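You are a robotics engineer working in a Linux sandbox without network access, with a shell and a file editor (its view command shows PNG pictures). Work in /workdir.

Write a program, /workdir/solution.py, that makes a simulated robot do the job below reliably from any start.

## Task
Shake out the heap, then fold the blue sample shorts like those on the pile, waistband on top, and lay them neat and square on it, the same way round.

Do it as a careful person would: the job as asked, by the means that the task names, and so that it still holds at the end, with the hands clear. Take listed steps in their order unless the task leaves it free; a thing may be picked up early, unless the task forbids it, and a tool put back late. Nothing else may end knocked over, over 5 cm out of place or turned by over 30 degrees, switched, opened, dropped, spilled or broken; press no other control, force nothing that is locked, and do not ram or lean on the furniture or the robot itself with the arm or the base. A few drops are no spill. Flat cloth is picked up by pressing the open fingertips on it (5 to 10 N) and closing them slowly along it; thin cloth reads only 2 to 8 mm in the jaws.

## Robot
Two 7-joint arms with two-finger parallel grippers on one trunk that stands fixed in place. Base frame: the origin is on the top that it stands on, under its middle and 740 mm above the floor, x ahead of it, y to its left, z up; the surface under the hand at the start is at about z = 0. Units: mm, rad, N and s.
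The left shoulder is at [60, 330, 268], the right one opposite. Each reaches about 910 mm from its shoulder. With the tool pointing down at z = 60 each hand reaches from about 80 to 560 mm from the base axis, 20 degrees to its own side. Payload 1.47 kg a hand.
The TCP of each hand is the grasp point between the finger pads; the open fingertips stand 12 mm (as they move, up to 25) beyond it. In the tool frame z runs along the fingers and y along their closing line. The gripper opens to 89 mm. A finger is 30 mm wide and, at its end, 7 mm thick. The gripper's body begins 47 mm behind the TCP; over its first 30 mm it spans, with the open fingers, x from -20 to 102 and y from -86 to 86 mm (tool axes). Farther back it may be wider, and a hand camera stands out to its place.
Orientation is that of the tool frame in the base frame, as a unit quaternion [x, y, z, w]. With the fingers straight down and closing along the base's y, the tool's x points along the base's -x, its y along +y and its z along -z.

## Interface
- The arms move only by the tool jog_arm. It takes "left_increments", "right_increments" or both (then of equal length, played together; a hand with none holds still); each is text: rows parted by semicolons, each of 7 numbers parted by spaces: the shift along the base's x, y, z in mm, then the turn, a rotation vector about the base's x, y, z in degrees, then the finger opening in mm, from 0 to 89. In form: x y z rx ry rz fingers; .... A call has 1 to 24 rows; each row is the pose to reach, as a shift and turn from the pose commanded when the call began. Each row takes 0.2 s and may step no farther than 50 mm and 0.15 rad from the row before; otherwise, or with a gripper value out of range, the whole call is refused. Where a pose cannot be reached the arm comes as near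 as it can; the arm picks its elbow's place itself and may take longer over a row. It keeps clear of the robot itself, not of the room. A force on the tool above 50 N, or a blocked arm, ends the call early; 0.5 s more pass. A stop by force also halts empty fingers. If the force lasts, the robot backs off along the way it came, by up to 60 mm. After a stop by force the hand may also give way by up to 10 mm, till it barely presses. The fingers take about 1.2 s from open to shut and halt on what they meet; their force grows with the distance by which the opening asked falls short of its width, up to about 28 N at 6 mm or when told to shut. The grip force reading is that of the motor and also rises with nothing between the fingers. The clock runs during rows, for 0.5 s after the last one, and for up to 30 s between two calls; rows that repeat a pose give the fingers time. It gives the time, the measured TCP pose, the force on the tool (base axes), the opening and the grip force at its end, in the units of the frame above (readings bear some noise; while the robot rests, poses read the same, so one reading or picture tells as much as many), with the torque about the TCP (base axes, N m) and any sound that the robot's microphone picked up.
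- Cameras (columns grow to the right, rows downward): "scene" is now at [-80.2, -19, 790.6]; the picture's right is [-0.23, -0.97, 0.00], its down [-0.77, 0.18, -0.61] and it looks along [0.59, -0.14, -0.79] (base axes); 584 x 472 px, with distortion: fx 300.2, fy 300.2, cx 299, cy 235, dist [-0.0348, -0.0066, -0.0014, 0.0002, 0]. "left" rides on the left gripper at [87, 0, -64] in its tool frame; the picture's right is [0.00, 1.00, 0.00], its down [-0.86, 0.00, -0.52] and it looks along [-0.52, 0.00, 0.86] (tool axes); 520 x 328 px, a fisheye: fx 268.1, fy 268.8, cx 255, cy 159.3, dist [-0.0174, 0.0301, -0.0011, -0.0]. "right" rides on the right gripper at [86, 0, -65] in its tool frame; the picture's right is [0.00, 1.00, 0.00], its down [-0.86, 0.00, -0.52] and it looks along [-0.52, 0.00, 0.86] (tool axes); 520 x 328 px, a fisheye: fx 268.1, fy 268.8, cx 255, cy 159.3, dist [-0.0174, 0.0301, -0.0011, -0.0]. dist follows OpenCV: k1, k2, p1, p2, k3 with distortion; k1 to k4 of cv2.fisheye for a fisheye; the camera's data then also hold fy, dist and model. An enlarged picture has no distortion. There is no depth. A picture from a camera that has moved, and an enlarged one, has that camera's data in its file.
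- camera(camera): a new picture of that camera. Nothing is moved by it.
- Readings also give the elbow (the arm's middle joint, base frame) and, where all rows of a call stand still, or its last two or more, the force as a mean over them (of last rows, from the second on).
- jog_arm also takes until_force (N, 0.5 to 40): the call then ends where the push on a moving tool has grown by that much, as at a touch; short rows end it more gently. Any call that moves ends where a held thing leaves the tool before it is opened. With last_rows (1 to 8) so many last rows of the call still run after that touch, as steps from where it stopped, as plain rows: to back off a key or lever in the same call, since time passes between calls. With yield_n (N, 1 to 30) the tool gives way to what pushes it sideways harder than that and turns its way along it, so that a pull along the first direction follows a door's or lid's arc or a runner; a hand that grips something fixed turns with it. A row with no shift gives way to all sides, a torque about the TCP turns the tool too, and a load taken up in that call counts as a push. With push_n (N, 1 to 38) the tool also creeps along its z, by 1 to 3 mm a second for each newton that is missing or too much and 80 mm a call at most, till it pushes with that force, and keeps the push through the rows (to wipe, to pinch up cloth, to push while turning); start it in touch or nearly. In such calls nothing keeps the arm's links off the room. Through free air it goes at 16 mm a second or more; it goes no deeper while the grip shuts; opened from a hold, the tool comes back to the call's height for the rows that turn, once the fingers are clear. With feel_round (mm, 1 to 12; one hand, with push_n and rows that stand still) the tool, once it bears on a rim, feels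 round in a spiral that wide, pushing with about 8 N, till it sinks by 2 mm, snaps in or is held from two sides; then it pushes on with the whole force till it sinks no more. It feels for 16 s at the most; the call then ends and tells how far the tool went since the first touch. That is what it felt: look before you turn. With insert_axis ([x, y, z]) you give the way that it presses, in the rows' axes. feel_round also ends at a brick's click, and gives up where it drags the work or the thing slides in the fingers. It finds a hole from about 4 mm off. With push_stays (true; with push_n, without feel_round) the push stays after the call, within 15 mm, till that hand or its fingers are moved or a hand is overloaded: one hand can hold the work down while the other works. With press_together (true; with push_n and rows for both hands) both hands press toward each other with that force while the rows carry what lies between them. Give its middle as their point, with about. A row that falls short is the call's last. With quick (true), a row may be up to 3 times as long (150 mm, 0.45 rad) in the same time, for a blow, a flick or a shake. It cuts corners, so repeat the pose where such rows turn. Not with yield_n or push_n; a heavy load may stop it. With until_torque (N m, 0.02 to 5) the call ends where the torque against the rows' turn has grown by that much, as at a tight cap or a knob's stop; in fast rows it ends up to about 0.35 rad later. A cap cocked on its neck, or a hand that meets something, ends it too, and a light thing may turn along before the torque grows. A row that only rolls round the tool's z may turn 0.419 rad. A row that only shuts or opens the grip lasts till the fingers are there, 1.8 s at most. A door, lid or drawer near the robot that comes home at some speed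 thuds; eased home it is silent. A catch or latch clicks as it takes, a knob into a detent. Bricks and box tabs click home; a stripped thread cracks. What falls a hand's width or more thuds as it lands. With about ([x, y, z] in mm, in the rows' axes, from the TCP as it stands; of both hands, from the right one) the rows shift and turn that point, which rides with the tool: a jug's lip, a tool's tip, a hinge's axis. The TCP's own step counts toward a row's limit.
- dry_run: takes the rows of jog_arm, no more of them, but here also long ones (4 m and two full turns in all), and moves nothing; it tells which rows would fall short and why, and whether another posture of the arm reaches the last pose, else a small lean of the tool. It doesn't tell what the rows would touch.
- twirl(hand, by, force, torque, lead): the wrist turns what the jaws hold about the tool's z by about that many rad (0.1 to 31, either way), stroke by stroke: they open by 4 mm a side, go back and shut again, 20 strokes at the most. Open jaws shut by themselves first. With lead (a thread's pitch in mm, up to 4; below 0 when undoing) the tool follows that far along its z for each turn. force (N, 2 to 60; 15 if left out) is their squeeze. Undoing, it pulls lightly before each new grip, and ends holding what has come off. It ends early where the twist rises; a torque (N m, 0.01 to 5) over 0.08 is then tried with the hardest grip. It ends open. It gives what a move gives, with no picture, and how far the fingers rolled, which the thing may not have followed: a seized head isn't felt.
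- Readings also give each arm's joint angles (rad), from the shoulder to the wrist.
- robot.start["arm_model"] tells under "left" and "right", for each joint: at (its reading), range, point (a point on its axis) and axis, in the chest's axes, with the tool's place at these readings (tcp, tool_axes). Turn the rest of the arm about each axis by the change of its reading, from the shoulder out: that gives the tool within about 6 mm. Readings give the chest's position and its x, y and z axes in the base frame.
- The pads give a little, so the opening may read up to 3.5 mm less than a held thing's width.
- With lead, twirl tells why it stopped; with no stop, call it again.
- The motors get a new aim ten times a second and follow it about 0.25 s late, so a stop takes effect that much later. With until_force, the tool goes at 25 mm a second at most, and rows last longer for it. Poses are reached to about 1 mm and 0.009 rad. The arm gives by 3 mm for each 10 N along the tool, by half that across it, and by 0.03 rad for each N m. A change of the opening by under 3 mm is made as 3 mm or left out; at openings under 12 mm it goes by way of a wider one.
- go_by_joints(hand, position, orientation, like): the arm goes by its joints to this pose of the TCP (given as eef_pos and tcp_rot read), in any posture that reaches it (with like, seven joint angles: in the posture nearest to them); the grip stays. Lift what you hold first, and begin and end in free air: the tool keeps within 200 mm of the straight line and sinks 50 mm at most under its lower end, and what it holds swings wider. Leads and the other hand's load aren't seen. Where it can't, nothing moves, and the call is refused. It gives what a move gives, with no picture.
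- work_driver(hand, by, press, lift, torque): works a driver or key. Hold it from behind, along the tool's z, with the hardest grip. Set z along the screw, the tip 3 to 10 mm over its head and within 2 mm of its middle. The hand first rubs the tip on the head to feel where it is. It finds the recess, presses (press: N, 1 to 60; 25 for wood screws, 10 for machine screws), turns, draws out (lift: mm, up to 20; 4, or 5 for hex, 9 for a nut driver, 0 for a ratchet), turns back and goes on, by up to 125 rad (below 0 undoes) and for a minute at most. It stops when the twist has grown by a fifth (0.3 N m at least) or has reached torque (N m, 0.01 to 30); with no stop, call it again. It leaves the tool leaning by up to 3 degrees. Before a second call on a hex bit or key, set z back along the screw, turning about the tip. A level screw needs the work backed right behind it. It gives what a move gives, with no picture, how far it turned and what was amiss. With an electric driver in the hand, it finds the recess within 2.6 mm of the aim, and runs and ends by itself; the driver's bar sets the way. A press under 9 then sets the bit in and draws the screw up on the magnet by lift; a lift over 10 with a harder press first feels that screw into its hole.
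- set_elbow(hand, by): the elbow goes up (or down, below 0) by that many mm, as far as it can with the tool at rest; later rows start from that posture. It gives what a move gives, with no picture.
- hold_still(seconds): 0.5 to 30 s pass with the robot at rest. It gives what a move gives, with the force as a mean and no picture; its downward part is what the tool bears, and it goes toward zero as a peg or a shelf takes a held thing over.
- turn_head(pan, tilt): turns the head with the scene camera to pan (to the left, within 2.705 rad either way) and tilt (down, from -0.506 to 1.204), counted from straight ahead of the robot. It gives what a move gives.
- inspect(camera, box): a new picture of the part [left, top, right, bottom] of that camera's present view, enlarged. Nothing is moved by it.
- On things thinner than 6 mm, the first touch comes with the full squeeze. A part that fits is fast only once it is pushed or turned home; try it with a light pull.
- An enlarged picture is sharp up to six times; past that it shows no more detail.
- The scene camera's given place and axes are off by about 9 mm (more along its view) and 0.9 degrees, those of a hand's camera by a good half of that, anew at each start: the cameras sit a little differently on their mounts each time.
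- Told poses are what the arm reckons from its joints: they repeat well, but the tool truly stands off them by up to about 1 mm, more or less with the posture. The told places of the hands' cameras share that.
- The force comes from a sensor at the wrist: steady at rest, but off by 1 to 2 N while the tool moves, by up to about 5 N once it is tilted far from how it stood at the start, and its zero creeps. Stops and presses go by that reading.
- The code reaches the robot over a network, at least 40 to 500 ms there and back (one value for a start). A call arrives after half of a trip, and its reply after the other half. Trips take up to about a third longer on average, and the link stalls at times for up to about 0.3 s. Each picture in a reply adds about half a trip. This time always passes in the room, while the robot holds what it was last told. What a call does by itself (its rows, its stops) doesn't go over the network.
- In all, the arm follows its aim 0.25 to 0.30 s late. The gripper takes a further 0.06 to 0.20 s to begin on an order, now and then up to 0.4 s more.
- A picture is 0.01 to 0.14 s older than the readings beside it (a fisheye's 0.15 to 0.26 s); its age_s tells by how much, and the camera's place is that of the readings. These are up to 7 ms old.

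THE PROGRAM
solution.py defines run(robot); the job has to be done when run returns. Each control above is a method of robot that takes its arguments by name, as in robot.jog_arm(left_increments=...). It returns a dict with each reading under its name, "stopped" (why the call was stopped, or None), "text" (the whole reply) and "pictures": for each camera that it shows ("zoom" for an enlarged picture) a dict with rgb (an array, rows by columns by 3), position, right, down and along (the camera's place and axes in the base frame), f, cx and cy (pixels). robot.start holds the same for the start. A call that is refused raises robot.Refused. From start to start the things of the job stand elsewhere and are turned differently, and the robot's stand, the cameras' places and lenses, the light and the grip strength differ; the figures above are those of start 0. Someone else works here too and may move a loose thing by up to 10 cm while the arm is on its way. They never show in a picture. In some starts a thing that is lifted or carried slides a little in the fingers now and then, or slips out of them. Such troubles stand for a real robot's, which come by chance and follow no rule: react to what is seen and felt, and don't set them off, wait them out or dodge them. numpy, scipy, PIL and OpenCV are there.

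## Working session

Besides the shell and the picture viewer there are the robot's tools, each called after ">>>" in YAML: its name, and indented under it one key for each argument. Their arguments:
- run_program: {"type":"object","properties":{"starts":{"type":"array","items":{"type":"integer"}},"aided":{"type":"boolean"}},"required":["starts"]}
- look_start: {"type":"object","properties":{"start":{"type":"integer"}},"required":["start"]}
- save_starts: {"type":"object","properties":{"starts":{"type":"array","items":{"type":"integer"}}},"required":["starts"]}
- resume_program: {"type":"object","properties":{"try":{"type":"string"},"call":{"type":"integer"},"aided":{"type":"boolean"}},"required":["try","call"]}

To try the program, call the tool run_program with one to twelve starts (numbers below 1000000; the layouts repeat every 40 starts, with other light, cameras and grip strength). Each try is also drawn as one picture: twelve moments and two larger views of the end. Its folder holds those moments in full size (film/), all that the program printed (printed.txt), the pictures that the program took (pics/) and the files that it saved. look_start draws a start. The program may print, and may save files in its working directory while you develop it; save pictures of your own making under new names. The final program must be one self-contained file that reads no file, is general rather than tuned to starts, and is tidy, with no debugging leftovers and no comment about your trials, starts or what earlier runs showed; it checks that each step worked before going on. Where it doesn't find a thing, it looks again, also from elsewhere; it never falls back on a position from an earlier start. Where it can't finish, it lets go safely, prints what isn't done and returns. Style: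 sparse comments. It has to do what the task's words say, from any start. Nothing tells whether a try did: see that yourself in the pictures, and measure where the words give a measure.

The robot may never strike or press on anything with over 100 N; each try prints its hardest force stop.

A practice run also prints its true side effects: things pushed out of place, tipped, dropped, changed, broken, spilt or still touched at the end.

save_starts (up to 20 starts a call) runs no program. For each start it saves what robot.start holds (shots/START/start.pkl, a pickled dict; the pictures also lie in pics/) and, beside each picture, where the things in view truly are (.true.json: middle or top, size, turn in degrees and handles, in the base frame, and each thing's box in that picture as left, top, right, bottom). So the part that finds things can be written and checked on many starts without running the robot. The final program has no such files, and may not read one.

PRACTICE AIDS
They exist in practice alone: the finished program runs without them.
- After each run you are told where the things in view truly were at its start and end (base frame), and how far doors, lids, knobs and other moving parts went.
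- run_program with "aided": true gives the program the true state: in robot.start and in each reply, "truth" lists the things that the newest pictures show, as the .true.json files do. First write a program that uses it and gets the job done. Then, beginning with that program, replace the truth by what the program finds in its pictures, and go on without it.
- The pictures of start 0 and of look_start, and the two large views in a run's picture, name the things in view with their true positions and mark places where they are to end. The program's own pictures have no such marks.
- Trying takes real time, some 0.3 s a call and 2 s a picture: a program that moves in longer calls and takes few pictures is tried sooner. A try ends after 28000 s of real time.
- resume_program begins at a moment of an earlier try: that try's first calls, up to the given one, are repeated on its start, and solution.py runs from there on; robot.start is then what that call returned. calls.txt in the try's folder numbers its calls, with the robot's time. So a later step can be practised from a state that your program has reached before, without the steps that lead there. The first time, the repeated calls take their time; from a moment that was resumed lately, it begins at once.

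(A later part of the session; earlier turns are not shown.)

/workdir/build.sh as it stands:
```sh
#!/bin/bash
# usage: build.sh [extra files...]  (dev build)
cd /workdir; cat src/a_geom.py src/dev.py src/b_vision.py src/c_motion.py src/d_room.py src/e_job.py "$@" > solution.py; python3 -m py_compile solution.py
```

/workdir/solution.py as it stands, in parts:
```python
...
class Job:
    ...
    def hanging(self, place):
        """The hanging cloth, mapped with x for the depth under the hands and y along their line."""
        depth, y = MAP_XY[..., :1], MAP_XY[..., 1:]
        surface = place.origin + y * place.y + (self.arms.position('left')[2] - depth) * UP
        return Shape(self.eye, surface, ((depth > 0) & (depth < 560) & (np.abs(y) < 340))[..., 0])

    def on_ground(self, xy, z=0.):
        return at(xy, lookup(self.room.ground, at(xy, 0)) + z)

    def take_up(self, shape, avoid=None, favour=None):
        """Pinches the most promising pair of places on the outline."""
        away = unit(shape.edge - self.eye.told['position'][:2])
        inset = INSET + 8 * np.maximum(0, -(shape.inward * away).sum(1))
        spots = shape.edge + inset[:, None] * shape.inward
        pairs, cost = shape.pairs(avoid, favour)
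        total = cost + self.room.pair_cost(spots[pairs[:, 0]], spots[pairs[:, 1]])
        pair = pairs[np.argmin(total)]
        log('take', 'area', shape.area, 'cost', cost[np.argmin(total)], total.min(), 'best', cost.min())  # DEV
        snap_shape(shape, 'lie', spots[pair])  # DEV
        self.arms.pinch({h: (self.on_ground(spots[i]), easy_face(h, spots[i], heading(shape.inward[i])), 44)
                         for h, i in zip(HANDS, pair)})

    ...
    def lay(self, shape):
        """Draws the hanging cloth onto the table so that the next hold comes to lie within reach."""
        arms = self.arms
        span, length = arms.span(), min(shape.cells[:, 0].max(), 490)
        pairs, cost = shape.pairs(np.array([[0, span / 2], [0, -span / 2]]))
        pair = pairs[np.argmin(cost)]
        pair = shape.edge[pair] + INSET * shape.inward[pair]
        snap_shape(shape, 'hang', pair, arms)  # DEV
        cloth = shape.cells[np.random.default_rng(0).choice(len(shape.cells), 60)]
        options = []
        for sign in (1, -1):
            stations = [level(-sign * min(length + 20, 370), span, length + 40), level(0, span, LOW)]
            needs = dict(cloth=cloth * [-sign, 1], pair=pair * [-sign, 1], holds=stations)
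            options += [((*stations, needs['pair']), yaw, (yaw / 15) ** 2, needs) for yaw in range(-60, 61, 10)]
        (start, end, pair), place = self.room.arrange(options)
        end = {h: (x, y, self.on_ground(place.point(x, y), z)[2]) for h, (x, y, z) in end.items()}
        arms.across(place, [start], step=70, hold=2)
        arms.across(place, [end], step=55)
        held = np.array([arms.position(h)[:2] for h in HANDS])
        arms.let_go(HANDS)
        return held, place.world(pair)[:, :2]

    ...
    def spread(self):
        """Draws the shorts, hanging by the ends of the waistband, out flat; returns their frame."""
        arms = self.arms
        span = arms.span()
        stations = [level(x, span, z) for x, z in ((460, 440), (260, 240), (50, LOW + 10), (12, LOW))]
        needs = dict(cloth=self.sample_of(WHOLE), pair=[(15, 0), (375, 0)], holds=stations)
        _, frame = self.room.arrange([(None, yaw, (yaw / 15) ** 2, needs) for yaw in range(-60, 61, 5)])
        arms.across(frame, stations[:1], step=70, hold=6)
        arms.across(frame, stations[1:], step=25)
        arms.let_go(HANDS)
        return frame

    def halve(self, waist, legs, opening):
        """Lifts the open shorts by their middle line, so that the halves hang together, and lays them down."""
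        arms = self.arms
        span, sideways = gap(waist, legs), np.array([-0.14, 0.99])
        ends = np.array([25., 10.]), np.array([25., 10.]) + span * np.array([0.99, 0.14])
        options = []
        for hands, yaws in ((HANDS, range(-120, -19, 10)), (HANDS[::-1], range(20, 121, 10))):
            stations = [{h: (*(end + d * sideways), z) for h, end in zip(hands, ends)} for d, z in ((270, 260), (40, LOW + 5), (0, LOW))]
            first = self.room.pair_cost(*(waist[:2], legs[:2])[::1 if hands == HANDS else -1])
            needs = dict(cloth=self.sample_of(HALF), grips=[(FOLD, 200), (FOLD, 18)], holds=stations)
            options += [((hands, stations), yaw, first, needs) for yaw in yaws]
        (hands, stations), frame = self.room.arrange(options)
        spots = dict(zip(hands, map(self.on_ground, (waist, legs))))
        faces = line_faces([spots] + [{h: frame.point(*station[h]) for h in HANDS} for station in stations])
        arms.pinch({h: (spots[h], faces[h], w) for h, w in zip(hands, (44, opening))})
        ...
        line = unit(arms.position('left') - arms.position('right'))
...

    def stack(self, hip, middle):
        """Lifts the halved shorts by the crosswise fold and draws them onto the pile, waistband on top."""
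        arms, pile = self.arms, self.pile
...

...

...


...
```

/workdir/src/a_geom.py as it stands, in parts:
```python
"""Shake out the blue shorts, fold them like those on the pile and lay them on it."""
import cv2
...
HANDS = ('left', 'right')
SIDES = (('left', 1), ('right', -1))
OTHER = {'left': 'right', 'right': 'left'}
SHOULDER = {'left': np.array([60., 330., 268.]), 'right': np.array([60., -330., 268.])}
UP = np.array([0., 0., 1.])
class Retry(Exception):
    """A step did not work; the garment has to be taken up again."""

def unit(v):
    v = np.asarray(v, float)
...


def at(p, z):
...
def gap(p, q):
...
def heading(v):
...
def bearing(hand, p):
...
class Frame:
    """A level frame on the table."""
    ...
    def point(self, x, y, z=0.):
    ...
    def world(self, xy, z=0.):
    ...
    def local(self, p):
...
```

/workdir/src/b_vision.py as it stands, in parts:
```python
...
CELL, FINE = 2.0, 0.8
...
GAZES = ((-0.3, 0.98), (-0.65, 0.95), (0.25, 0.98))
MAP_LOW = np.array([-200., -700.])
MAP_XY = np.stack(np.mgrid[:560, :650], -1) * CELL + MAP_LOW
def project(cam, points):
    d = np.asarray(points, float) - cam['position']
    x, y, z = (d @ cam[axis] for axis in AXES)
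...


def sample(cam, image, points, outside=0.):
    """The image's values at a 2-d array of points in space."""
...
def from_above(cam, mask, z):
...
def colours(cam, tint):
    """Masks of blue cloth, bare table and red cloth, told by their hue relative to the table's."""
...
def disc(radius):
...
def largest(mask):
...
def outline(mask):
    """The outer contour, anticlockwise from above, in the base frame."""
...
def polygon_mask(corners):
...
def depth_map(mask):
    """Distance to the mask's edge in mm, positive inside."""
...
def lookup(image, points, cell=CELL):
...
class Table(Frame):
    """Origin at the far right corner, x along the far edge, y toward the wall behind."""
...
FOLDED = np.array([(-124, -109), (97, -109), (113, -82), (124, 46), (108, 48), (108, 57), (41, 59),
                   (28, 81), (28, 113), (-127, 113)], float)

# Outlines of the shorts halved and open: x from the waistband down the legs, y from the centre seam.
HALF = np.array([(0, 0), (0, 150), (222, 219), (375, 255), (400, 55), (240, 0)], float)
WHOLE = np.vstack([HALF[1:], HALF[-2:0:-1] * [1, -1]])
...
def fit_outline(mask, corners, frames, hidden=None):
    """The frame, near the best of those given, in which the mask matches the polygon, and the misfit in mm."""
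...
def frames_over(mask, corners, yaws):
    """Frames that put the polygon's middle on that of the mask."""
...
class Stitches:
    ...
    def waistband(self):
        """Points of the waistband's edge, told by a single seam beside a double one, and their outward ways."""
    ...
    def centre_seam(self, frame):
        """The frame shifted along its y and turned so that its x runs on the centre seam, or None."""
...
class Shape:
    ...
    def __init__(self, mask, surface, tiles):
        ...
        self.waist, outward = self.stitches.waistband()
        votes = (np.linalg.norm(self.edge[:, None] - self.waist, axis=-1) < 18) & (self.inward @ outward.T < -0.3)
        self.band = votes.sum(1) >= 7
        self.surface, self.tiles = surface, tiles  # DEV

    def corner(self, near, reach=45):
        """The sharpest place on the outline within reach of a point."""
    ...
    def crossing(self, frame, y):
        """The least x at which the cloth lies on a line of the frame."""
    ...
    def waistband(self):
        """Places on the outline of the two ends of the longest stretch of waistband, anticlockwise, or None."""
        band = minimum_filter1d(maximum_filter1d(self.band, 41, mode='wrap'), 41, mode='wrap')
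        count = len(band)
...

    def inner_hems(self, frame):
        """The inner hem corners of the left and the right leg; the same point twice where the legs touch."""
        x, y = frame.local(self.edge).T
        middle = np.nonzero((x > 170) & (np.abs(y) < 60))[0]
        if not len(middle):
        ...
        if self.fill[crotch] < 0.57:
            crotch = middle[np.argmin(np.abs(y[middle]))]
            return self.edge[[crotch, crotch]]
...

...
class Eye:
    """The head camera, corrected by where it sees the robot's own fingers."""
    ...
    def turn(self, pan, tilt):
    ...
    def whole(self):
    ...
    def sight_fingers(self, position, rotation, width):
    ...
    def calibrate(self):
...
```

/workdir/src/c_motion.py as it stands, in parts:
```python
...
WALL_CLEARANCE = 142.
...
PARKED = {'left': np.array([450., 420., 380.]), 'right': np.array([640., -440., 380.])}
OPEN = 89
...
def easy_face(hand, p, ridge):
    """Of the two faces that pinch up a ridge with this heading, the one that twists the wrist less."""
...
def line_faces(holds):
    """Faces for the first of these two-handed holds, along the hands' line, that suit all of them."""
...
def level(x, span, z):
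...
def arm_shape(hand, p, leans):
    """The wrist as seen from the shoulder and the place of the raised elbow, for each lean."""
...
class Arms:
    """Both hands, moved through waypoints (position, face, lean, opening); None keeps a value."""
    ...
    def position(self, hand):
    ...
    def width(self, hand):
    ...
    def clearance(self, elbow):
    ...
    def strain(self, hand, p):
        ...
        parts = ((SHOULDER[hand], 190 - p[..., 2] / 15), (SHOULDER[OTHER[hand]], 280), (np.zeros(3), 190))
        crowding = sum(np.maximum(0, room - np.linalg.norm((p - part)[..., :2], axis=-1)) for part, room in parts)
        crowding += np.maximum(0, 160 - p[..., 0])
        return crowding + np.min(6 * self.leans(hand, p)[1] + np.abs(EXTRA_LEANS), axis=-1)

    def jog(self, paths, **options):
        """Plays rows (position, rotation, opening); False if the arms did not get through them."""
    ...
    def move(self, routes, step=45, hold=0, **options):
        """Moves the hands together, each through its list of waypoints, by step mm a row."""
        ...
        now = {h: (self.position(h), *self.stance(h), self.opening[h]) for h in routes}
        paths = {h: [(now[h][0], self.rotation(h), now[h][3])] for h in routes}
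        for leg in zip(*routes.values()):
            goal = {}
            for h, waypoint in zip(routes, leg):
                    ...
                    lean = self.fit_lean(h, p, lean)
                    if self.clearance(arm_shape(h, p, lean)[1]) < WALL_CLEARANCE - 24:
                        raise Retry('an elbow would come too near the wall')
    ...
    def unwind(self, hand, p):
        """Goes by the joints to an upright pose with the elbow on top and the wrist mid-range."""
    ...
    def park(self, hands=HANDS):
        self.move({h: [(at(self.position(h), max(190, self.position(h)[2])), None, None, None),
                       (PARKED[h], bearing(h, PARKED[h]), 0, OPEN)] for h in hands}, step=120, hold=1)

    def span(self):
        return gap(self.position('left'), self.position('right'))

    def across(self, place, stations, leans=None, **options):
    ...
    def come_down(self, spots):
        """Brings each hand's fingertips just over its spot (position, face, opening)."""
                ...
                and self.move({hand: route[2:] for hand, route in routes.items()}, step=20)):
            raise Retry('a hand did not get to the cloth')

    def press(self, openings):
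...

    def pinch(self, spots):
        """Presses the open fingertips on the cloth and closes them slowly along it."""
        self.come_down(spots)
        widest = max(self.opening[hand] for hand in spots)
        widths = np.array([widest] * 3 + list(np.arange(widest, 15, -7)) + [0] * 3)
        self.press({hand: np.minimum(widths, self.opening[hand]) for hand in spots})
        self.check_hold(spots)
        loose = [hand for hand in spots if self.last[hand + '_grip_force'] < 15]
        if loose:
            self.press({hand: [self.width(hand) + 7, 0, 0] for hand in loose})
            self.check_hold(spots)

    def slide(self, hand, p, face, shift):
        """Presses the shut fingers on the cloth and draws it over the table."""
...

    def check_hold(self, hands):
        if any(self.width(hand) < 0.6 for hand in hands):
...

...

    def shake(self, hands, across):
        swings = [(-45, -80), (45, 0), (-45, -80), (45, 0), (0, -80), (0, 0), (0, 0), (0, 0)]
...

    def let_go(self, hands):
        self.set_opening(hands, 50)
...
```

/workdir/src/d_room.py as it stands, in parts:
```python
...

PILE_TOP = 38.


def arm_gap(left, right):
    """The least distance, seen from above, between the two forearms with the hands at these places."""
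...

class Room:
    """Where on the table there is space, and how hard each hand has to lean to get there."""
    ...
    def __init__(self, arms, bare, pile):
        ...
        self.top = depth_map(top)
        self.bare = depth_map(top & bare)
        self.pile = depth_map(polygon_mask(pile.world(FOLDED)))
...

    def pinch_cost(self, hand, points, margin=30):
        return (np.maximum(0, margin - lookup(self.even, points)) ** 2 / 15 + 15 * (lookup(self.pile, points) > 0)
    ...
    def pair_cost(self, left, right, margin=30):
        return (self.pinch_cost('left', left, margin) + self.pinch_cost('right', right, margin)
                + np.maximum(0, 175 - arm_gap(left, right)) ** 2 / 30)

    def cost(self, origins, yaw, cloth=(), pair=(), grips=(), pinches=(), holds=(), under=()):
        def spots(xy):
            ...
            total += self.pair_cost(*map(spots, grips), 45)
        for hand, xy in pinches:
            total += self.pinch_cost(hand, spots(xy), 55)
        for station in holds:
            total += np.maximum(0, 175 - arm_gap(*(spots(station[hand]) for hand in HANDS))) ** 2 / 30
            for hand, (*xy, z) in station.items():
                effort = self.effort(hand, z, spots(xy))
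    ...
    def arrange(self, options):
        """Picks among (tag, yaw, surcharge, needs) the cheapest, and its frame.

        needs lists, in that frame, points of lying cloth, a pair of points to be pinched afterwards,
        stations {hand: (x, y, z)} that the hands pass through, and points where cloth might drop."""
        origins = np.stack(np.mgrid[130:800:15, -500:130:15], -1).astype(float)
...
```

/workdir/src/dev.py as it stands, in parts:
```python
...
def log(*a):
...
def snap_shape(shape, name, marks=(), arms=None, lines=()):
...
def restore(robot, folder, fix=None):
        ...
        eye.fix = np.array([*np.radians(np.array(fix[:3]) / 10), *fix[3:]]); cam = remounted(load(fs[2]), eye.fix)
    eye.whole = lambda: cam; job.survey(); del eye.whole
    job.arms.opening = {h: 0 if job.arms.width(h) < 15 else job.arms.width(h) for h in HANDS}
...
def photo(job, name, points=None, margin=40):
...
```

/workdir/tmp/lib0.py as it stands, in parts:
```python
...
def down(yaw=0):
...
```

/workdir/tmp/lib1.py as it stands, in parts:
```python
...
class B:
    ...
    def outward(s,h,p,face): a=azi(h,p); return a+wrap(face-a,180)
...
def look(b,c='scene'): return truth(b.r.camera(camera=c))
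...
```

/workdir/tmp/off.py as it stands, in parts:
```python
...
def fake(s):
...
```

```bash
cd /workdir; python3 - <<'E'
s=open('src/b_vision.py').read()
s=s.replace('''        votes = (np.linalg.norm(self.edge[:, None] - self.waist, axis=-1) < 18) & (self.inward @ outward.T < -0.3)
        self.band = votes.sum(1) >= 7
''','''        near = [np.linalg.norm(self.edge[:, None] - self.waist - gape * outward, axis=-1) < 17 for gape in (0, 16)]
        self.band = ((near[0] | near[1]) & (self.inward @ outward.T < -0.3)).sum(1) >= 7
''').replace("maximum_filter1d(self.band, 41, mode='wrap'), 41,","maximum_filter1d(self.band, 47, mode='wrap'), 47,")
s=s.replace('''    def inner_hems(self, frame):
        """The inner hem corners of the left and the right leg; the same point twice where the legs touch."""
''','''    def inner_hems(self, frame, joint=0.):
        """The inner hem corners of the left and the right leg, or twice the hem at y = joint if the legs touch."""
''').replace("middle = np.nonzero((x > 170) & (np.abs(y) < 60))[0]","middle = np.nonzero((x > 170) & (np.abs(y - joint / 2) < 60))[0]").replace("crotch = middle[np.argmin(np.abs(y[middle]))]","crotch = middle[np.argmin(np.abs(y[middle] - joint))]")
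open('src/b_vision.py','w').write(s)

s=open('src/a_geom.py').read()
s=s.replace('''def unit(v)''','''class Missed(Retry):
    """A pinch came up empty; the garment still lies as it did."""


class Stuck(Exception):
    """The job cannot be finished."""


def unit(v)''')
open('src/a_geom.py','w').write(s)

s=open('src/c_motion.py').read()
s=s.replace('''        paths = {h: [(now[h][0], self.rotation(h), now[h][3])] for h in routes}
''','''        paths = {h: [(now[h][0], self.rotation(h), now[h][3])] for h in routes}
        least = {h: min(WALL_CLEARANCE - 24, self.clearance(arm_shape(h, now[h][0], now[h][2])[1]) - 5) for h in routes}
''').replace("[1]) < WALL_CLEARANCE - 24:","[1]) < least[h]:")
s=s.replace('''                       (PARKED[h], bearing(h, PARKED[h]), 0, OPEN)] for h in hands}, step=120, hold=1)
''','''                       (PARKED[h], bearing(h, PARKED[h]), 0, OPEN)] for h in hands}, step=120, hold=1)
        for hand in hands:
            if abs(self.last[hand + '_joint angles'][2]) > 0.7 and self.position(hand)[2] > 150:
                self.unwind(hand, PARKED[hand])
''')
a=s.index('    def pinch(self'); b=s.index('    def slide(self')
s=s[:a]+'''    def pinch(self, spots):
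        """Presses the open fingertips on the cloth and closes them slowly along it."""
        self.come_down(spots)
        widest = max(self.opening[hand] for hand in spots)
        widths = np.array([widest] * 3 + list(np.arange(widest, 15, -7)) + [0] * 3)
        self.press({hand: np.minimum(widths, self.opening[hand]) for hand in spots})
        loose = [hand for hand in spots if self.last[hand + '_grip_force'] < 15 and self.holds(hand)]
        if loose:
            self.press({hand: [self.width(hand) + 7, 0, 0] for hand in loose})
        if not all(map(self.holds, spots)):
            raise Missed('a pinch came up empty')

'''+s[b:]
s=s.replace("raise Retry('a hand did not get to the cloth')","raise Missed('a hand did not get to the cloth')")
a=s.index('    def check_hold'); b=s.index('    def shake')
s=s[:a]+'''    def holds(self, hand):
        return self.opening[hand] == 0 and self.width(hand) > 0.6

    def check_hold(self, hands):
        if not all(map(self.holds, hands)):
            raise Retry('the cloth slipped out of the fingers')

    def carry(self, routes, **options):
        done = self.move(routes, **options)
        self.check_hold(routes)
        if not done and 'until_force' not in options:
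            raise Retry('the hands did not get where they should')

    def lift(self, z, step=45):
        self.carry({hand: [(at(self.position(hand), z), None, None, 0)] for hand in HANDS}, step=step)

    def middle(self):
        """The frame under the two hands, with its y toward the left one."""
        left, right = map(self.position, HANDS)
        return Frame((left + right) / 2, heading(left - right) - 90)

'''+s[b:]
a=s.index('    def shake'); b=s.index('    def let_go')
s=s[:a]+'''    def shake(self, swing=45):
        across = swing * self.middle().x
        swings = [(-1, -80), (1, 0), (-1, -80), (1, 0), (0, -80)] + [(0, 0)] * 8
        self.jog({h: [(self.position(h) + x * across + z * UP, self.rotation(h), 0) for x, z in swings]
                  for h in HANDS}, quick=True)
        self.check_hold(HANDS)

    def widen(self, extra, **options):
        shift = extra / 2 * self.middle().y
        self.carry({h: [(self.position(h) + side * shift, None, None, 0)] for h, side in SIDES}, step=10, **options)

    def stretch(self, span):
        """Draws the hands apart to the span, or till the cloth is taut."""
        self.widen(span - self.span(), until_force=5)
        if self.last['stopped']:
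            self.widen(-7)

'''+s[b:]
open('src/c_motion.py','w').write(s)

s=open('src/d_room.py').read()
s=s.replace("self.bare = depth_map(top & bare)","self.bare = depth_map(top & bare & ~polygon_mask(pile.world(BOARD)))")
s=s.replace("PILE_TOP = 38.\n","PILE_TOP = 38.\nBOARD = np.array([(-140, -130), (140, -130), (140, 130), (-140, 130)], float)\n")
s=s.replace('''            total += np.maximum(0, 175 - arm_gap(*(spots(station[hand]) for hand in HANDS))) ** 2 / 30
''','''            if len(station) == 2:
                total += crowding(*(spots(station[hand]) for hand in HANDS))
''')
s=s.replace('''        return (self.pinch_cost('left', left, margin) + self.pinch_cost('right', right, margin)
                + np.maximum(0, 175 - arm_gap(left, right)) ** 2 / 30)
''','''        return self.pinch_cost('left', left, margin) + self.pinch_cost('right', right, margin) + crowding(left, right)
''')
a=s.index('def arm_gap'); b=s.index('class Room')
s=s[:a]+'''def crowding(left, right):
    """A cost for how near the two forearms come, seen from above, with the hands at these places."""
    arms = [p[..., None, :] + np.array([0, 70, 140, 210])[:, None] * unit(SHOULDER[hand][:2] - p)[..., None, :]
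            for hand, p in zip(HANDS, (left, right))]
    least = np.linalg.norm(arms[0][..., None, :] - arms[1][..., None, :, :], axis=-1).min((-1, -2))
    return np.maximum(0, 175 - least) ** 2 / 30 + np.maximum(0, 130 - least) ** 2


def scatter(corners):
    """Points spread evenly over a polygon."""
    return MAP_XY[::18, ::18][polygon_mask(corners)[::18, ::18]]


'''+s[b:]
s=s.replace('''        for hand, xy in pinches:
            total += self.pinch_cost(hand, spots(xy), 55)
''','').replace("grips=(), pinches=(), ","grips=(), ")
s=s.replace('''        needs lists, in that frame, points of lying cloth, a pair of points to be pinched afterwards,
        stations {hand: (x, y, z)} that the hands pass through, and points where cloth might drop."""''','''        needs lists, in that frame: points of lying cloth; two points to be pinched next, by either hand (pair)
        or by left and right (grips); stations {hand: (x, y, z)} on the way; and points where cloth might drop."""''')
s=s.replace('''    def pinch_cost(self''','''    def on_ground(self, xy, z=0.):
        return at(xy, lookup(self.ground, at(xy, 0)) + z)

    def pinch_cost(self''')
open('src/d_room.py','w').write(s)
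s=open('src/c_motion.py').read()
s=s.replace("crowding = sum(","near = sum(").replace("crowding += np","near += np").replace("return crowding + np.min","return near + np.min")
open('src/c_motion.py','w').write(s)
E
cat > src/e_job.py <<'E'


# ---------------------------------------------------------------- the job

INSET = 16          # how far inside an edge the fingers close
LOW = 33            # height of the hands when they put cloth down
FOLD = 222          # from the waistband to the crosswise fold
MAX_STEPS = 40


class Job:
    """Each step looks at the lying shorts, does one thing and returns the next step with the frame it left them in."""

    def __init__(self, robot):
        self.robot, self.arms = robot, Arms(robot)
        self.pile = self.last_hold = self.planned_hold = None
        self.missed, self.waist_holds, self.shut_holds = [], 0, 0

    def get_ready(self):
        arms = self.arms
        arms.unwind('left', (450, 300, 300))
        start, rotation = arms.position('right'), arms.rotation('right')
        clear = np.array([600., -400., 330.])
        arms.jog({'right': [(start + (clear - start) * t, rotation, OPEN) for t in (1 / 3, 2 / 3, 1, 1)]}, quick=True)
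        arms.unwind('right', clear)
        self.eye = Eye(self.robot)
        for spots in (((560, 20, 190), (560, -330, 190)), ((430, 250, 170), (430, -150, 220)), PARKED.values()):
            arms.move({h: [(p, bearing(h, p), 0, OPEN)] for h, p in zip(HANDS, spots)}, step=120, hold=2)
            for hand in HANDS:
                self.eye.sight_fingers(arms.position(hand), arms.rotation(hand), arms.width(hand))
        self.eye.calibrate()
        log('fix', np.degrees(self.eye.fix[:3]) * 10, self.eye.fix[3:], len(self.eye.sightings))  # DEV

    def search(self, look, thing):
        """What a look finds; failing that, it looks again with the head turned."""
        found = look()
        for gaze in (*GAZES[1:], GAZES[0]):
            if found:
                break
            self.eye.turn(*gaze)
            found = look()
        if not found:
            raise Stuck(f'{thing} could not be found')
        return found

    def survey(self):
        """Finds the table and the pile, or sees that the pile still lies where it did."""
        cam = self.eye.whole()
        blue, green, red = colours(cam, self.eye.tint)
        bare = largest(from_above(cam, green | blue, 0))
        table = self.arms.table = self.arms.table or Table(bare)
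        pile = from_above(cam, red, 34) & (table.local(MAP_XY) > 0).all(-1)
        pile = cv2.morphologyEx(pile.astype(np.uint8), cv2.MORPH_OPEN, disc(4)) > 0
        if self.pile:
            moved = (pile & (self.room.pile < -18)) | (from_above(cam, green, 34) & (self.room.pile > 18))
            if moved.sum() * CELL ** 2 < 1200:
                return self.pile
            frames = [Frame(self.pile.point(x, y), self.pile.yaw + turn)
                      for x, y in np.mgrid[-120:121:15, -120:121:15].reshape(2, -1).T for turn in range(-32, 33, 8)]
        elif pile.any():
            frames = frames_over(largest(pile), FOLDED, range(0, 360, 4))
        else:
            return None
        frame, misfit = fit_outline(pile, FOLDED, frames, hidden=from_above(cam, blue, 34))
        log('table', table.origin, table.yaw, table.wall, 'pile', frame.origin, frame.yaw, misfit)  # DEV
        if misfit > 8:
            return self.pile
        self.pile, self.room = frame, Room(self.arms, bare, frame)
        self.cam0 = cam; save_job(self)  # DEV
        return frame

    def lying(self):
        near = (self.room.top > -40) & (MAP_XY[..., 0] > 30) & (np.abs(MAP_XY[..., 1] + 60) < 500)
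        return self.search(lambda: self.eye.shape(np.dstack([MAP_XY, self.room.ground + 7]), near), 'the shorts')

    def hanging(self):
        """The hanging cloth, mapped with x for the depth under the hands and y along their line."""
        place, depth, y = self.arms.middle(), MAP_XY[..., :1], MAP_XY[..., 1:]
        surface = place.origin + y * place.y + (self.arms.position('left')[2] - depth) * UP
        shape = self.eye.shape(surface, ((depth > 0) & (depth < 560) & (np.abs(y) < 340))[..., 0])
        if not shape:
            raise Retry('the shorts do not hang in view')
        return shape

    def take_up(self, shape):
        """Pinches the most promising pair of places on the outline."""
        far = np.maximum(0, -(shape.inward * unit(shape.edge - self.eye.told['position'][:2])).sum(1))
        bulk = np.clip((0.55 - shape.share) / 0.25, 0, 1)
        misses = sum(np.linalg.norm(shape.edge - p, axis=1) < 60 for p in self.missed)
        spots = shape.edge + (INSET + 6 * far + bulk * (8 + 22 * far) + 12 * misses)[:, None] * shape.inward
        pairs, cost = shape.pairs(self.least_waist(), self.last_hold, self.planned_hold)
        cost += self.room.pair_cost(*spots[pairs.T]) + 25 * (misses + 0 * far)[pairs].sum(1)
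        pair = pairs[np.argmin(cost)]
        log('take', 'share %.2f' % shape.share, 'cost', round(cost.min()))  # DEV
        snap_shape(shape, 'lie', spots[pair])  # DEV
        try:
            self.arms.pinch({h: (self.room.on_ground(spots[i]), easy_face(h, spots[i], heading(shape.inward[i])), 44)
                             for h, i in zip(HANDS, pair)})
        except Missed:
            self.missed += [shape.edge[i] for h, i in zip(HANDS, pair) if not self.arms.holds(h)]
            raise
        self.missed = []
        self.waist_holds = self.waist_holds + 1 if set(pair) == set(shape.waistband() or ()) else 0
        self.shut_holds = self.shut_holds + 1 if shape.share < 0.58 else 0

    def least_waist(self):
        """The length of waistband worth taking; it grows while such holds come to nothing."""
        return (170, 245, 270, np.inf)[min(self.waist_holds, 3)]

    def shake_out(self):
        """Lifts the cloth over the table, draws it taut and shakes it."""
        arms = self.arms
        span = min(arms.span(), 560)
        needs = dict(under=[(0, 0)], holds=[level(45, span + 100, 520), level(-45, span + 100, 440)])
        _, place = self.room.arrange([(None, yaw, (yaw / 15) ** 2, needs) for yaw in range(-40, 41, 10)])
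        arms.lift(160, step=80)
        arms.across(place, [level(0, span, 520)], step=80, hold=1)
        arms.stretch(560)
        arms.shake()

    def hangs_by_waist(self, shape):
        span = self.arms.span()
        depth, y = shape.waist.T
        banded = len(np.unique(y[(depth < 45) & (np.abs(y) < span / 2)] // 20)) >= 6
        legs = [lookup(shape.mask, [(320, side * y) for y in range(50, 130, 10)]).mean() for side in (1, -1)]
        return 240 < span < 320 and min(legs) > 0.4 and (banded or self.waist_holds or shape.share > 0.9)

    def lay(self, shape):
        """Draws the hanging cloth onto the table so that the next hold comes to lie within reach."""
        arms = self.arms
        span, length = arms.span(), min(shape.cells[:, 0].max(), 490)
        pairs, cost = shape.pairs(self.least_waist(), np.array([[0, span / 2], [0, -span / 2]]))
        pair = pairs[np.argmin(cost)]
        pair = shape.edge[pair] + INSET * shape.inward[pair]
        snap_shape(shape, 'hang', pair, arms)  # DEV
        cloth = shape.cells[::len(shape.cells) // 60]
        options = []
        for sign in (1, -1):
            stations = [level(-sign * min(length + 30, 420), span, length + 30), level(0, span, LOW)]
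            halfway = level(-sign * length / 2, span, length / 2 + LOW)
            needs = dict(cloth=cloth * [-sign, 1], pair=pair * [-sign, 1], holds=[*stations, halfway])
            options += [((*stations, needs['pair']), yaw, (yaw / 15) ** 2, needs) for yaw in range(-60, 61, 10)]
        (start, end, pair), place = self.room.arrange(options)
        arms.across(place, [start], step=70, hold=2)
        arms.across(place, [self.grounded(place, end)], step=45)
        self.last_hold, self.planned_hold = np.array([arms.position(h)[:2] for h in HANDS]), place.world(pair)[:, :2]
        arms.let_go(HANDS)

    def grounded(self, place, station):
        return {h: (x, y, self.room.on_ground(place.point(x, y), z)[2]) for h, (x, y, z) in station.items()}

    def spread(self):
        """Draws the shorts, hanging by the ends of the waistband, out flat; returns their frame."""
        arms = self.arms
        stations = [level(x, arms.span(), z) for x, z in ((460, 440), (260, 240), (50, LOW + 10), (12, LOW))]
        needs = dict(cloth=scatter(WHOLE), pair=[(15, 0), (375, 0)], holds=stations)
        _, frame = self.room.arrange([(None, yaw, (yaw / 15) ** 2, needs) for yaw in range(-60, 61, 5)])
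        arms.across(frame, stations[:1], step=70, hold=6)
        arms.across(frame, [stations[1], *(self.grounded(frame, s) for s in stations[2:])], step=25)
        arms.let_go(HANDS)
        return frame

    def open_out(self, shape, _):
        self.take_up(shape)
        self.last_hold = self.planned_hold = None
        self.shake_out()
        if self.shut_holds > 3:
            self.shut_holds = 0
            raise Retry('the layers do not come apart')
        shape = self.hanging()
        if self.hangs_by_waist(shape):
            snap_shape(shape, 'waist', [], self.arms)  # DEV
            return self.halve, self.spread()
        self.lay(shape)
        return self.open_out, None

    def close_legs(self, frame, hems):
        """Slides the inner hem corner of one leg up to that of the other; returns the y of their joint."""
        corners = frame.local(hems)
        mover = np.argmax(np.linalg.norm(corners - [corners[:, 0].max(), 0], axis=1))
        side = (1, -1)[mover]
        x, y = corners[1 - mover]
        joint = y if abs(y) < 35 else 0
        spot = frame.world(corners[mover] + [-25, side * 25])
        hand = min(HANDS, key=lambda h: self.room.pinch_cost(h, spot[:2]))
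        shift = frame.point(max(x, corners[mover, 0]), joint + side * 8) - at(hems[mover], 0)
        self.arms.slide(hand, self.room.on_ground(spot), easy_face(hand, spot, frame.yaw), shift)
        return joint + side * 4

    def middle_line(self, shape, frame):
        """The frame of the open shorts, on the centre seam, and the inner corners of their hems."""
        ends = shape.waistband()
        if ends and 240 < gap(*shape.edge[ends]) < 330:
            left, right = shape.edge[ends]
        else:
            left, right = (shape.corner(frame.point(0, y), 55) for y in (145, -145))
        frame = Frame((left + right) / 2, heading(left - right) - 90)
        frame = shape.stitches.centre_seam(frame) or frame
        return Frame(frame.point(shape.crossing(frame, 0), 0), frame.yaw)

    def halve(self, shape, frame):
        """Lifts the open shorts by their middle line, so that the halves hang together, and lays them down."""
        joint = 0
        for slides in range(4):
            frame = self.middle_line(shape, frame)
            hems = shape.inner_hems(frame, joint)
            x, y = frame.local(hems).T
            snap_shape(shape, 'open', hems, lines=[frame.world(WHOLE)])  # DEV
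            log('hems', x, y)  # DEV
            if shape.share < 0.72 or x.min() < 300 or x.max() < 330 or np.abs(y).max() > 130:
                raise Retry('the shorts do not lie flat')
            if gap(*hems) < 26:
                break
            if slides == 3:
                raise Retry('the legs do not stay together')
            joint = self.close_legs(frame, hems)
            shape = self.lying()
        top = frame.local(shape.waist)
        top = top[(np.abs(top) < [45, 30]).all(1), 0]
        waist = frame.point(INSET + max(0, np.median(top) if len(top) > 9 else 0), 0)
        return self.stack, self.hang_halves(waist, frame.point(x.min() - 26, y.mean()))

    def hang_halves(self, waist, legs):
        arms, hold = self.arms, Frame((20, 10), 8)

        def stations(hands, span):
            return [{h: hold.point(x, y, z) for h, x in zip(hands, (0, span))}
                    for y, z in ((280, 260), (45, LOW + 5), (0, LOW))]

        options = []
        for hands, side in ((HANDS, -1), (HANDS[::-1], 1)):
            pinch = self.room.pair_cost(*(waist[:2], legs[:2])[::-side])
            needs = dict(cloth=scatter(HALF), grips=[(FOLD, 195), (FOLD, 22)], holds=stations(hands, 335))
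            options += [(hands, side * yaw, pinch, needs) for yaw in range(0, 121, 10)]
        hands, frame = self.room.arrange(options)
        spots = {h: self.room.on_ground(p) for h, p in zip(hands, (waist, legs))}
        faces = line_faces([spots] + [{h: frame.point(*s[h]) for h in HANDS} for s in stations(hands, 335)])
        arms.pinch({h: (spots[h], faces[h], opening) for h, opening in zip(hands, (44, 65))})
        arms.lift(200)
        start = stations(hands, arms.span())[0]
        arms.across(frame, [{h: at(p, 380) for h, p in start.items()}])
        arms.stretch(380)
        arms.shake()
        start, *way_down = stations(hands, arms.span())
        arms.across(frame, [start], hold=5)
        arms.across(frame, [self.grounded(frame, s) for s in way_down], step=25)
        arms.let_go(HANDS)
        return frame

    def stack(self, shape, frame):
        """Lifts the halved shorts by the crosswise fold and draws them onto the pile, waistband on top."""
        arms, pile = self.arms, self.pile
        frame, misfit = fit_outline(shape.mask, HALF, frames_over(shape.mask, HALF, frame.yaw + np.arange(-30, 31, 5)))
        astray = -lookup(depth_map(polygon_mask(frame.world(HALF))), shape.edge).min()
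        fold = FOLD + np.median([shape.crossing(frame, y) for y in range(20, 121, 20)])
        x, y = frame.local(shape.cells).T
        inner, outer = np.percentile(y[np.abs(x - fold) < 15], [0.5, 99.5])
        spots = {'left': self.room.on_ground(frame.point(fold, outer - 26)),
                 'right': self.room.on_ground(frame.point(fold, inner + 20))}
        log('half misfit %.1f astray %d fold %d width %d %d' % (misfit, astray, fold, inner, outer))  # DEV
        snap_shape(shape, 'half', spots.values(), lines=[frame.world(HALF)])  # DEV
        if misfit > 10 or astray > 35:
            raise Retry('the halves do not lie on each other')
        span = gap(*spots.values())

        def station(y, z):
            return {'left': (span - 106, y, z), 'right': (-106, y, z)}

        stations = [station(85, 270), station(-10, 170), station(-105, 80)]
        leans = [40 * pile.y, 30 * pile.y, 15 * pile.y]
        faces = line_faces([spots] + [{h: pile.point(*s[h]) for h in HANDS} for s in stations])
        arms.pinch({h: (spots[h], faces[h], 58) for h in HANDS})
        arms.lift(320, step=40)
        arms.across(pile, [station(-60, 340)], step=40, hold=3)
        arms.across(pile, [station(85, 310), stations[0]], leans[:1] * 2, step=30, hold=5)
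        arms.across(pile, stations[1:], leans[1:], step=20)
        arms.let_go(HANDS)
        return self.inspect, pile

    def inspect(self, shape, _):
        snap_shape(shape, 'end', [], lines=[self.pile.world(FOLDED)])  # DEV
        photo(self, 'end', self.pile.world(FOLDED, 40), 25)  # DEV
        xy = self.pile.local(shape.cells)
        log('end box', xy.min(0), xy.max(0))  # DEV
        return None, None

    def put_down(self):
        """Gets whatever still hangs from a hand safely onto the table, and clears the hands."""
        arms = self.arms
        holding = [h for h in HANDS if arms.holds(h)]
        if all(arms.position(h)[2] < 110 and lookup(self.room.top, arms.position(h)) > 0 for h in holding):
            return arms.let_go(HANDS)
        hand = max(holding, key=arms.width)
        arms.let_go([OTHER[hand]])
        stations = [{hand: (x, 0, z)} for x, z in ((300, 480), (150, 260), (0, 50))]
        needs = dict(cloth=scatter(HALF) - [0, 110], pair=[(20, 0), (360, 0)], holds=stations, under=[(250, 0)])
        _, frame = self.room.arrange([(None, yaw, 0, needs) for yaw in range(-180, 180, 15)])
        for station in stations:
            p = self.room.on_ground(frame.point(*station[hand]), station[hand][2])
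            arms.move({hand: [(p, bearing(hand, p), 0, 0)]})
        arms.let_go([hand])

    def work(self):
        self.get_ready()
        step, frame, misses = self.open_out, None, 0
        for _ in range(MAX_STEPS):
            self.search(self.survey, 'the pile')
            log('STEP', step.__name__, 'after call', _CALLS[0], 't', self.arms.last['clock'])  # DEV
            if self.arms.last['clock'] > _LIMIT[0] and step == self.open_out: return  # DEV
            try:
                step, frame = step(self.lying(), frame)
                misses = 0
            except (Retry, self.robot.Refused) as trouble:
                print(f'Trying again: {trouble}.')
                log('RETRY', trouble)  # DEV
                self.put_down()
                misses += 1
                if not isinstance(trouble, Missed) or misses > 2:
                    step = self.open_out
            if step is None:
                return
        raise Stuck('the shorts did not come to lie neatly')


def run(robot):
    robot = Counted(robot)  # DEV
    job = Job(robot)
    try:
        job.work()
    except (Stuck, Retry, robot.Refused) as trouble:
        print(f'Not done: the shorts are not folded on the pile, as {trouble}.')
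    else:
        print('The shorts lie folded on the pile.')
E
cat >> src/dev.py <<'E'
_CALLS = [0]; _LIMIT = [330]
class Counted:
    def __init__(self, robot): self._r = robot
    def __getattr__(self, name):
        v = getattr(self._r, name)
        if name in ('start', 'Refused'): return v
        def call(**k):
            _CALLS[0] += 1
            return v(**k)
        return call
E
sed -i 's/    eye.whole = lambda: cam; job.survey(); del eye.whole/    eye.whole = lambda: cam; job.survey(); del eye.whole/' src/dev.py
./build.sh; cat > tmp/pl.py <<'E'
exec(open('/workdir/tmp/off.py').read())
save_job=lambda j:None
class Stop(Exception): pass
for s in map(int,sys.argv[1:]):
    j=fake(s); t=_time.time()
    st=[level(x, 272, z) for x, z in ((460, 440), (260, 240), (50, LOW + 10), (12, LOW))]
    needs = dict(cloth=scatter(WHOLE), pair=[(15, 0), (375, 0)], holds=st)
    _,f=j.room.arrange([(None, yaw, (yaw / 15) ** 2, needs) for yaw in range(-60, 61, 5)])
    S=np.dstack([MAP_XY,np.zeros(MAP_XY.shape[:2])]); im=sample(j.sc,j.sc['rgb'],S)[...,::-1].astype(np.uint8).copy()
    px=lambda p:(int((p[1]-MAP_LOW[1])/2),int((p[0]-MAP_LOW[0])/2))
    poly=lambda P,c:cv2.polylines(im,[np.array([px(p) for p in P])],True,c,2)
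    poly(f.world(WHOLE),(255,255,0))
    keep=j.room.arrange; got=[]
    j.room.arrange=lambda o:(got.append(keep(o)),got[-1])[1]
    def stop(*a,**k): raise Stop
    j.arms.pinch=stop
    try: j.hang_halves(f.point(16,0),f.point(340,0))
    except Stop: pass
    poly(got[0][1].world(HALF),(0,255,255)); print(got[0][0],'%.1fs'%(_time.time()-t))
    g=got[0][1]; line_faces([{'left':g.point(222,195),'right':g.point(222,22)}]+[{'left':j.pile.point(67,y),'right':j.pile.point(-106,y)} for y in (85,-105)])
    cv2.imwrite(f'/workdir/tmp/o/L{s}.jpg',im[50:560,30:600][::-1,::-1])
E
python3 tmp/pl.py 0 1 3 13 22 35 27 29 32; python3 tmp/mo.py 3 430 tmp/o/L{0,1,3,13,22,35,27,29,32}.jpg
```

```text
table [ 811. -159.    0.] 135.0 790.5453813665604 pile [237. 114.   0.] 151.66456073902054 1.378044722083386
arrange 28 Non [ 280. -230.    0.] 30.0
arrange 11 ('r [ 250. -215.    0.] 0.0
twists [67, 59]
('right', 'left') 1.4s
twists [50, 108]
table [ 842. -123.    0.] 134.5 795.8900512754403 pile [232. 149.   0.] 148.96266894436536 1.686062930368393
arrange 30 Non [ 295. -200.    0.] 30.0
arrange 8 ('r [ 310. -200.    0.] 10.0
twists [64, 48]
('right', 'left') 1.4s
twists [45, 102]
table [ 556. -388.    0.] 90.0 756.0 pile [303. 151.   0.] 81.14210232104901 2.077266285430249
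arrange 106 Non [145. -35.   0.] 0.0
arrange 46 ('l [175. -50.   0.] -60.0
twists [75, 69]
('left', 'right') 1.4s
twists [112, 34]
table [ 560. -388.    0.] 90.0 760.0 pile [322. 272.   0.] 71.6198019543888 2.3352395149021556
arrange 83 Non [145. -35.   0.] 0.0
arrange 43 ('l [175.  10.   0.] -60.0
twists [75, 75]
('left', 'right') 1.4s
twists [76, 17]
table [ 560. -388.    0.] 90.0 760.0 pile [314. 146.   0.] 103.66000401225622 1.8343079452959348
arrange 99 Non [145. -35.   0.] 0.0
arrange 47 ('l [175. -65.   0.] -60.0
twists [75, 68]
('left', 'right') 1.4s
twists [145, 57]
table [ 558. -388.    0.] 90.0 758.0 pile [309. 157.   0.] 92.03811066265058 2.2100917794537676
arrange 103 Non [145. -50.   0.] 0.0
arrange 35 ('l [175. -35.   0.] -60.0
twists [75, 71]
('left', 'right') 1.4s
twists [126, 45]
table [ 808. -158.    0.] 135.0 790.5453813665604 pile [176. 138.   0.] 143.0138081509059 1.4236983537018755
arrange 24 Non [ 265. -215.    0.] 30.0
arrange 11 ('r [ 250. -215.    0.] 0.0
twists [67, 59]
('right', 'left') 1.4s
twists [50, 108]
table [ 777. -123.    0.] 135.0 791.9595949289335 pile [213.  80.   0.] 141.39758908286962 1.4130484537889332
arrange 33 Non [ 265. -215.    0.] 35.0
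arrange 12 ('r [ 280. -230.    0.] 10.0
twists [71, 50]
('right', 'left') 1.3s
twists [42, 100]
table [ 560. -388.    0.] 90.0 760.0 pile [319. 198.   0.] 65.96507642797172 2.569725120347281
arrange 93 Non [145. -50.   0.] 0.0
arrange 33 ('l [175. -20.   0.] -60.0
twists [75, 72]
('left', 'right') 1.4s
twists [83, 15]
```

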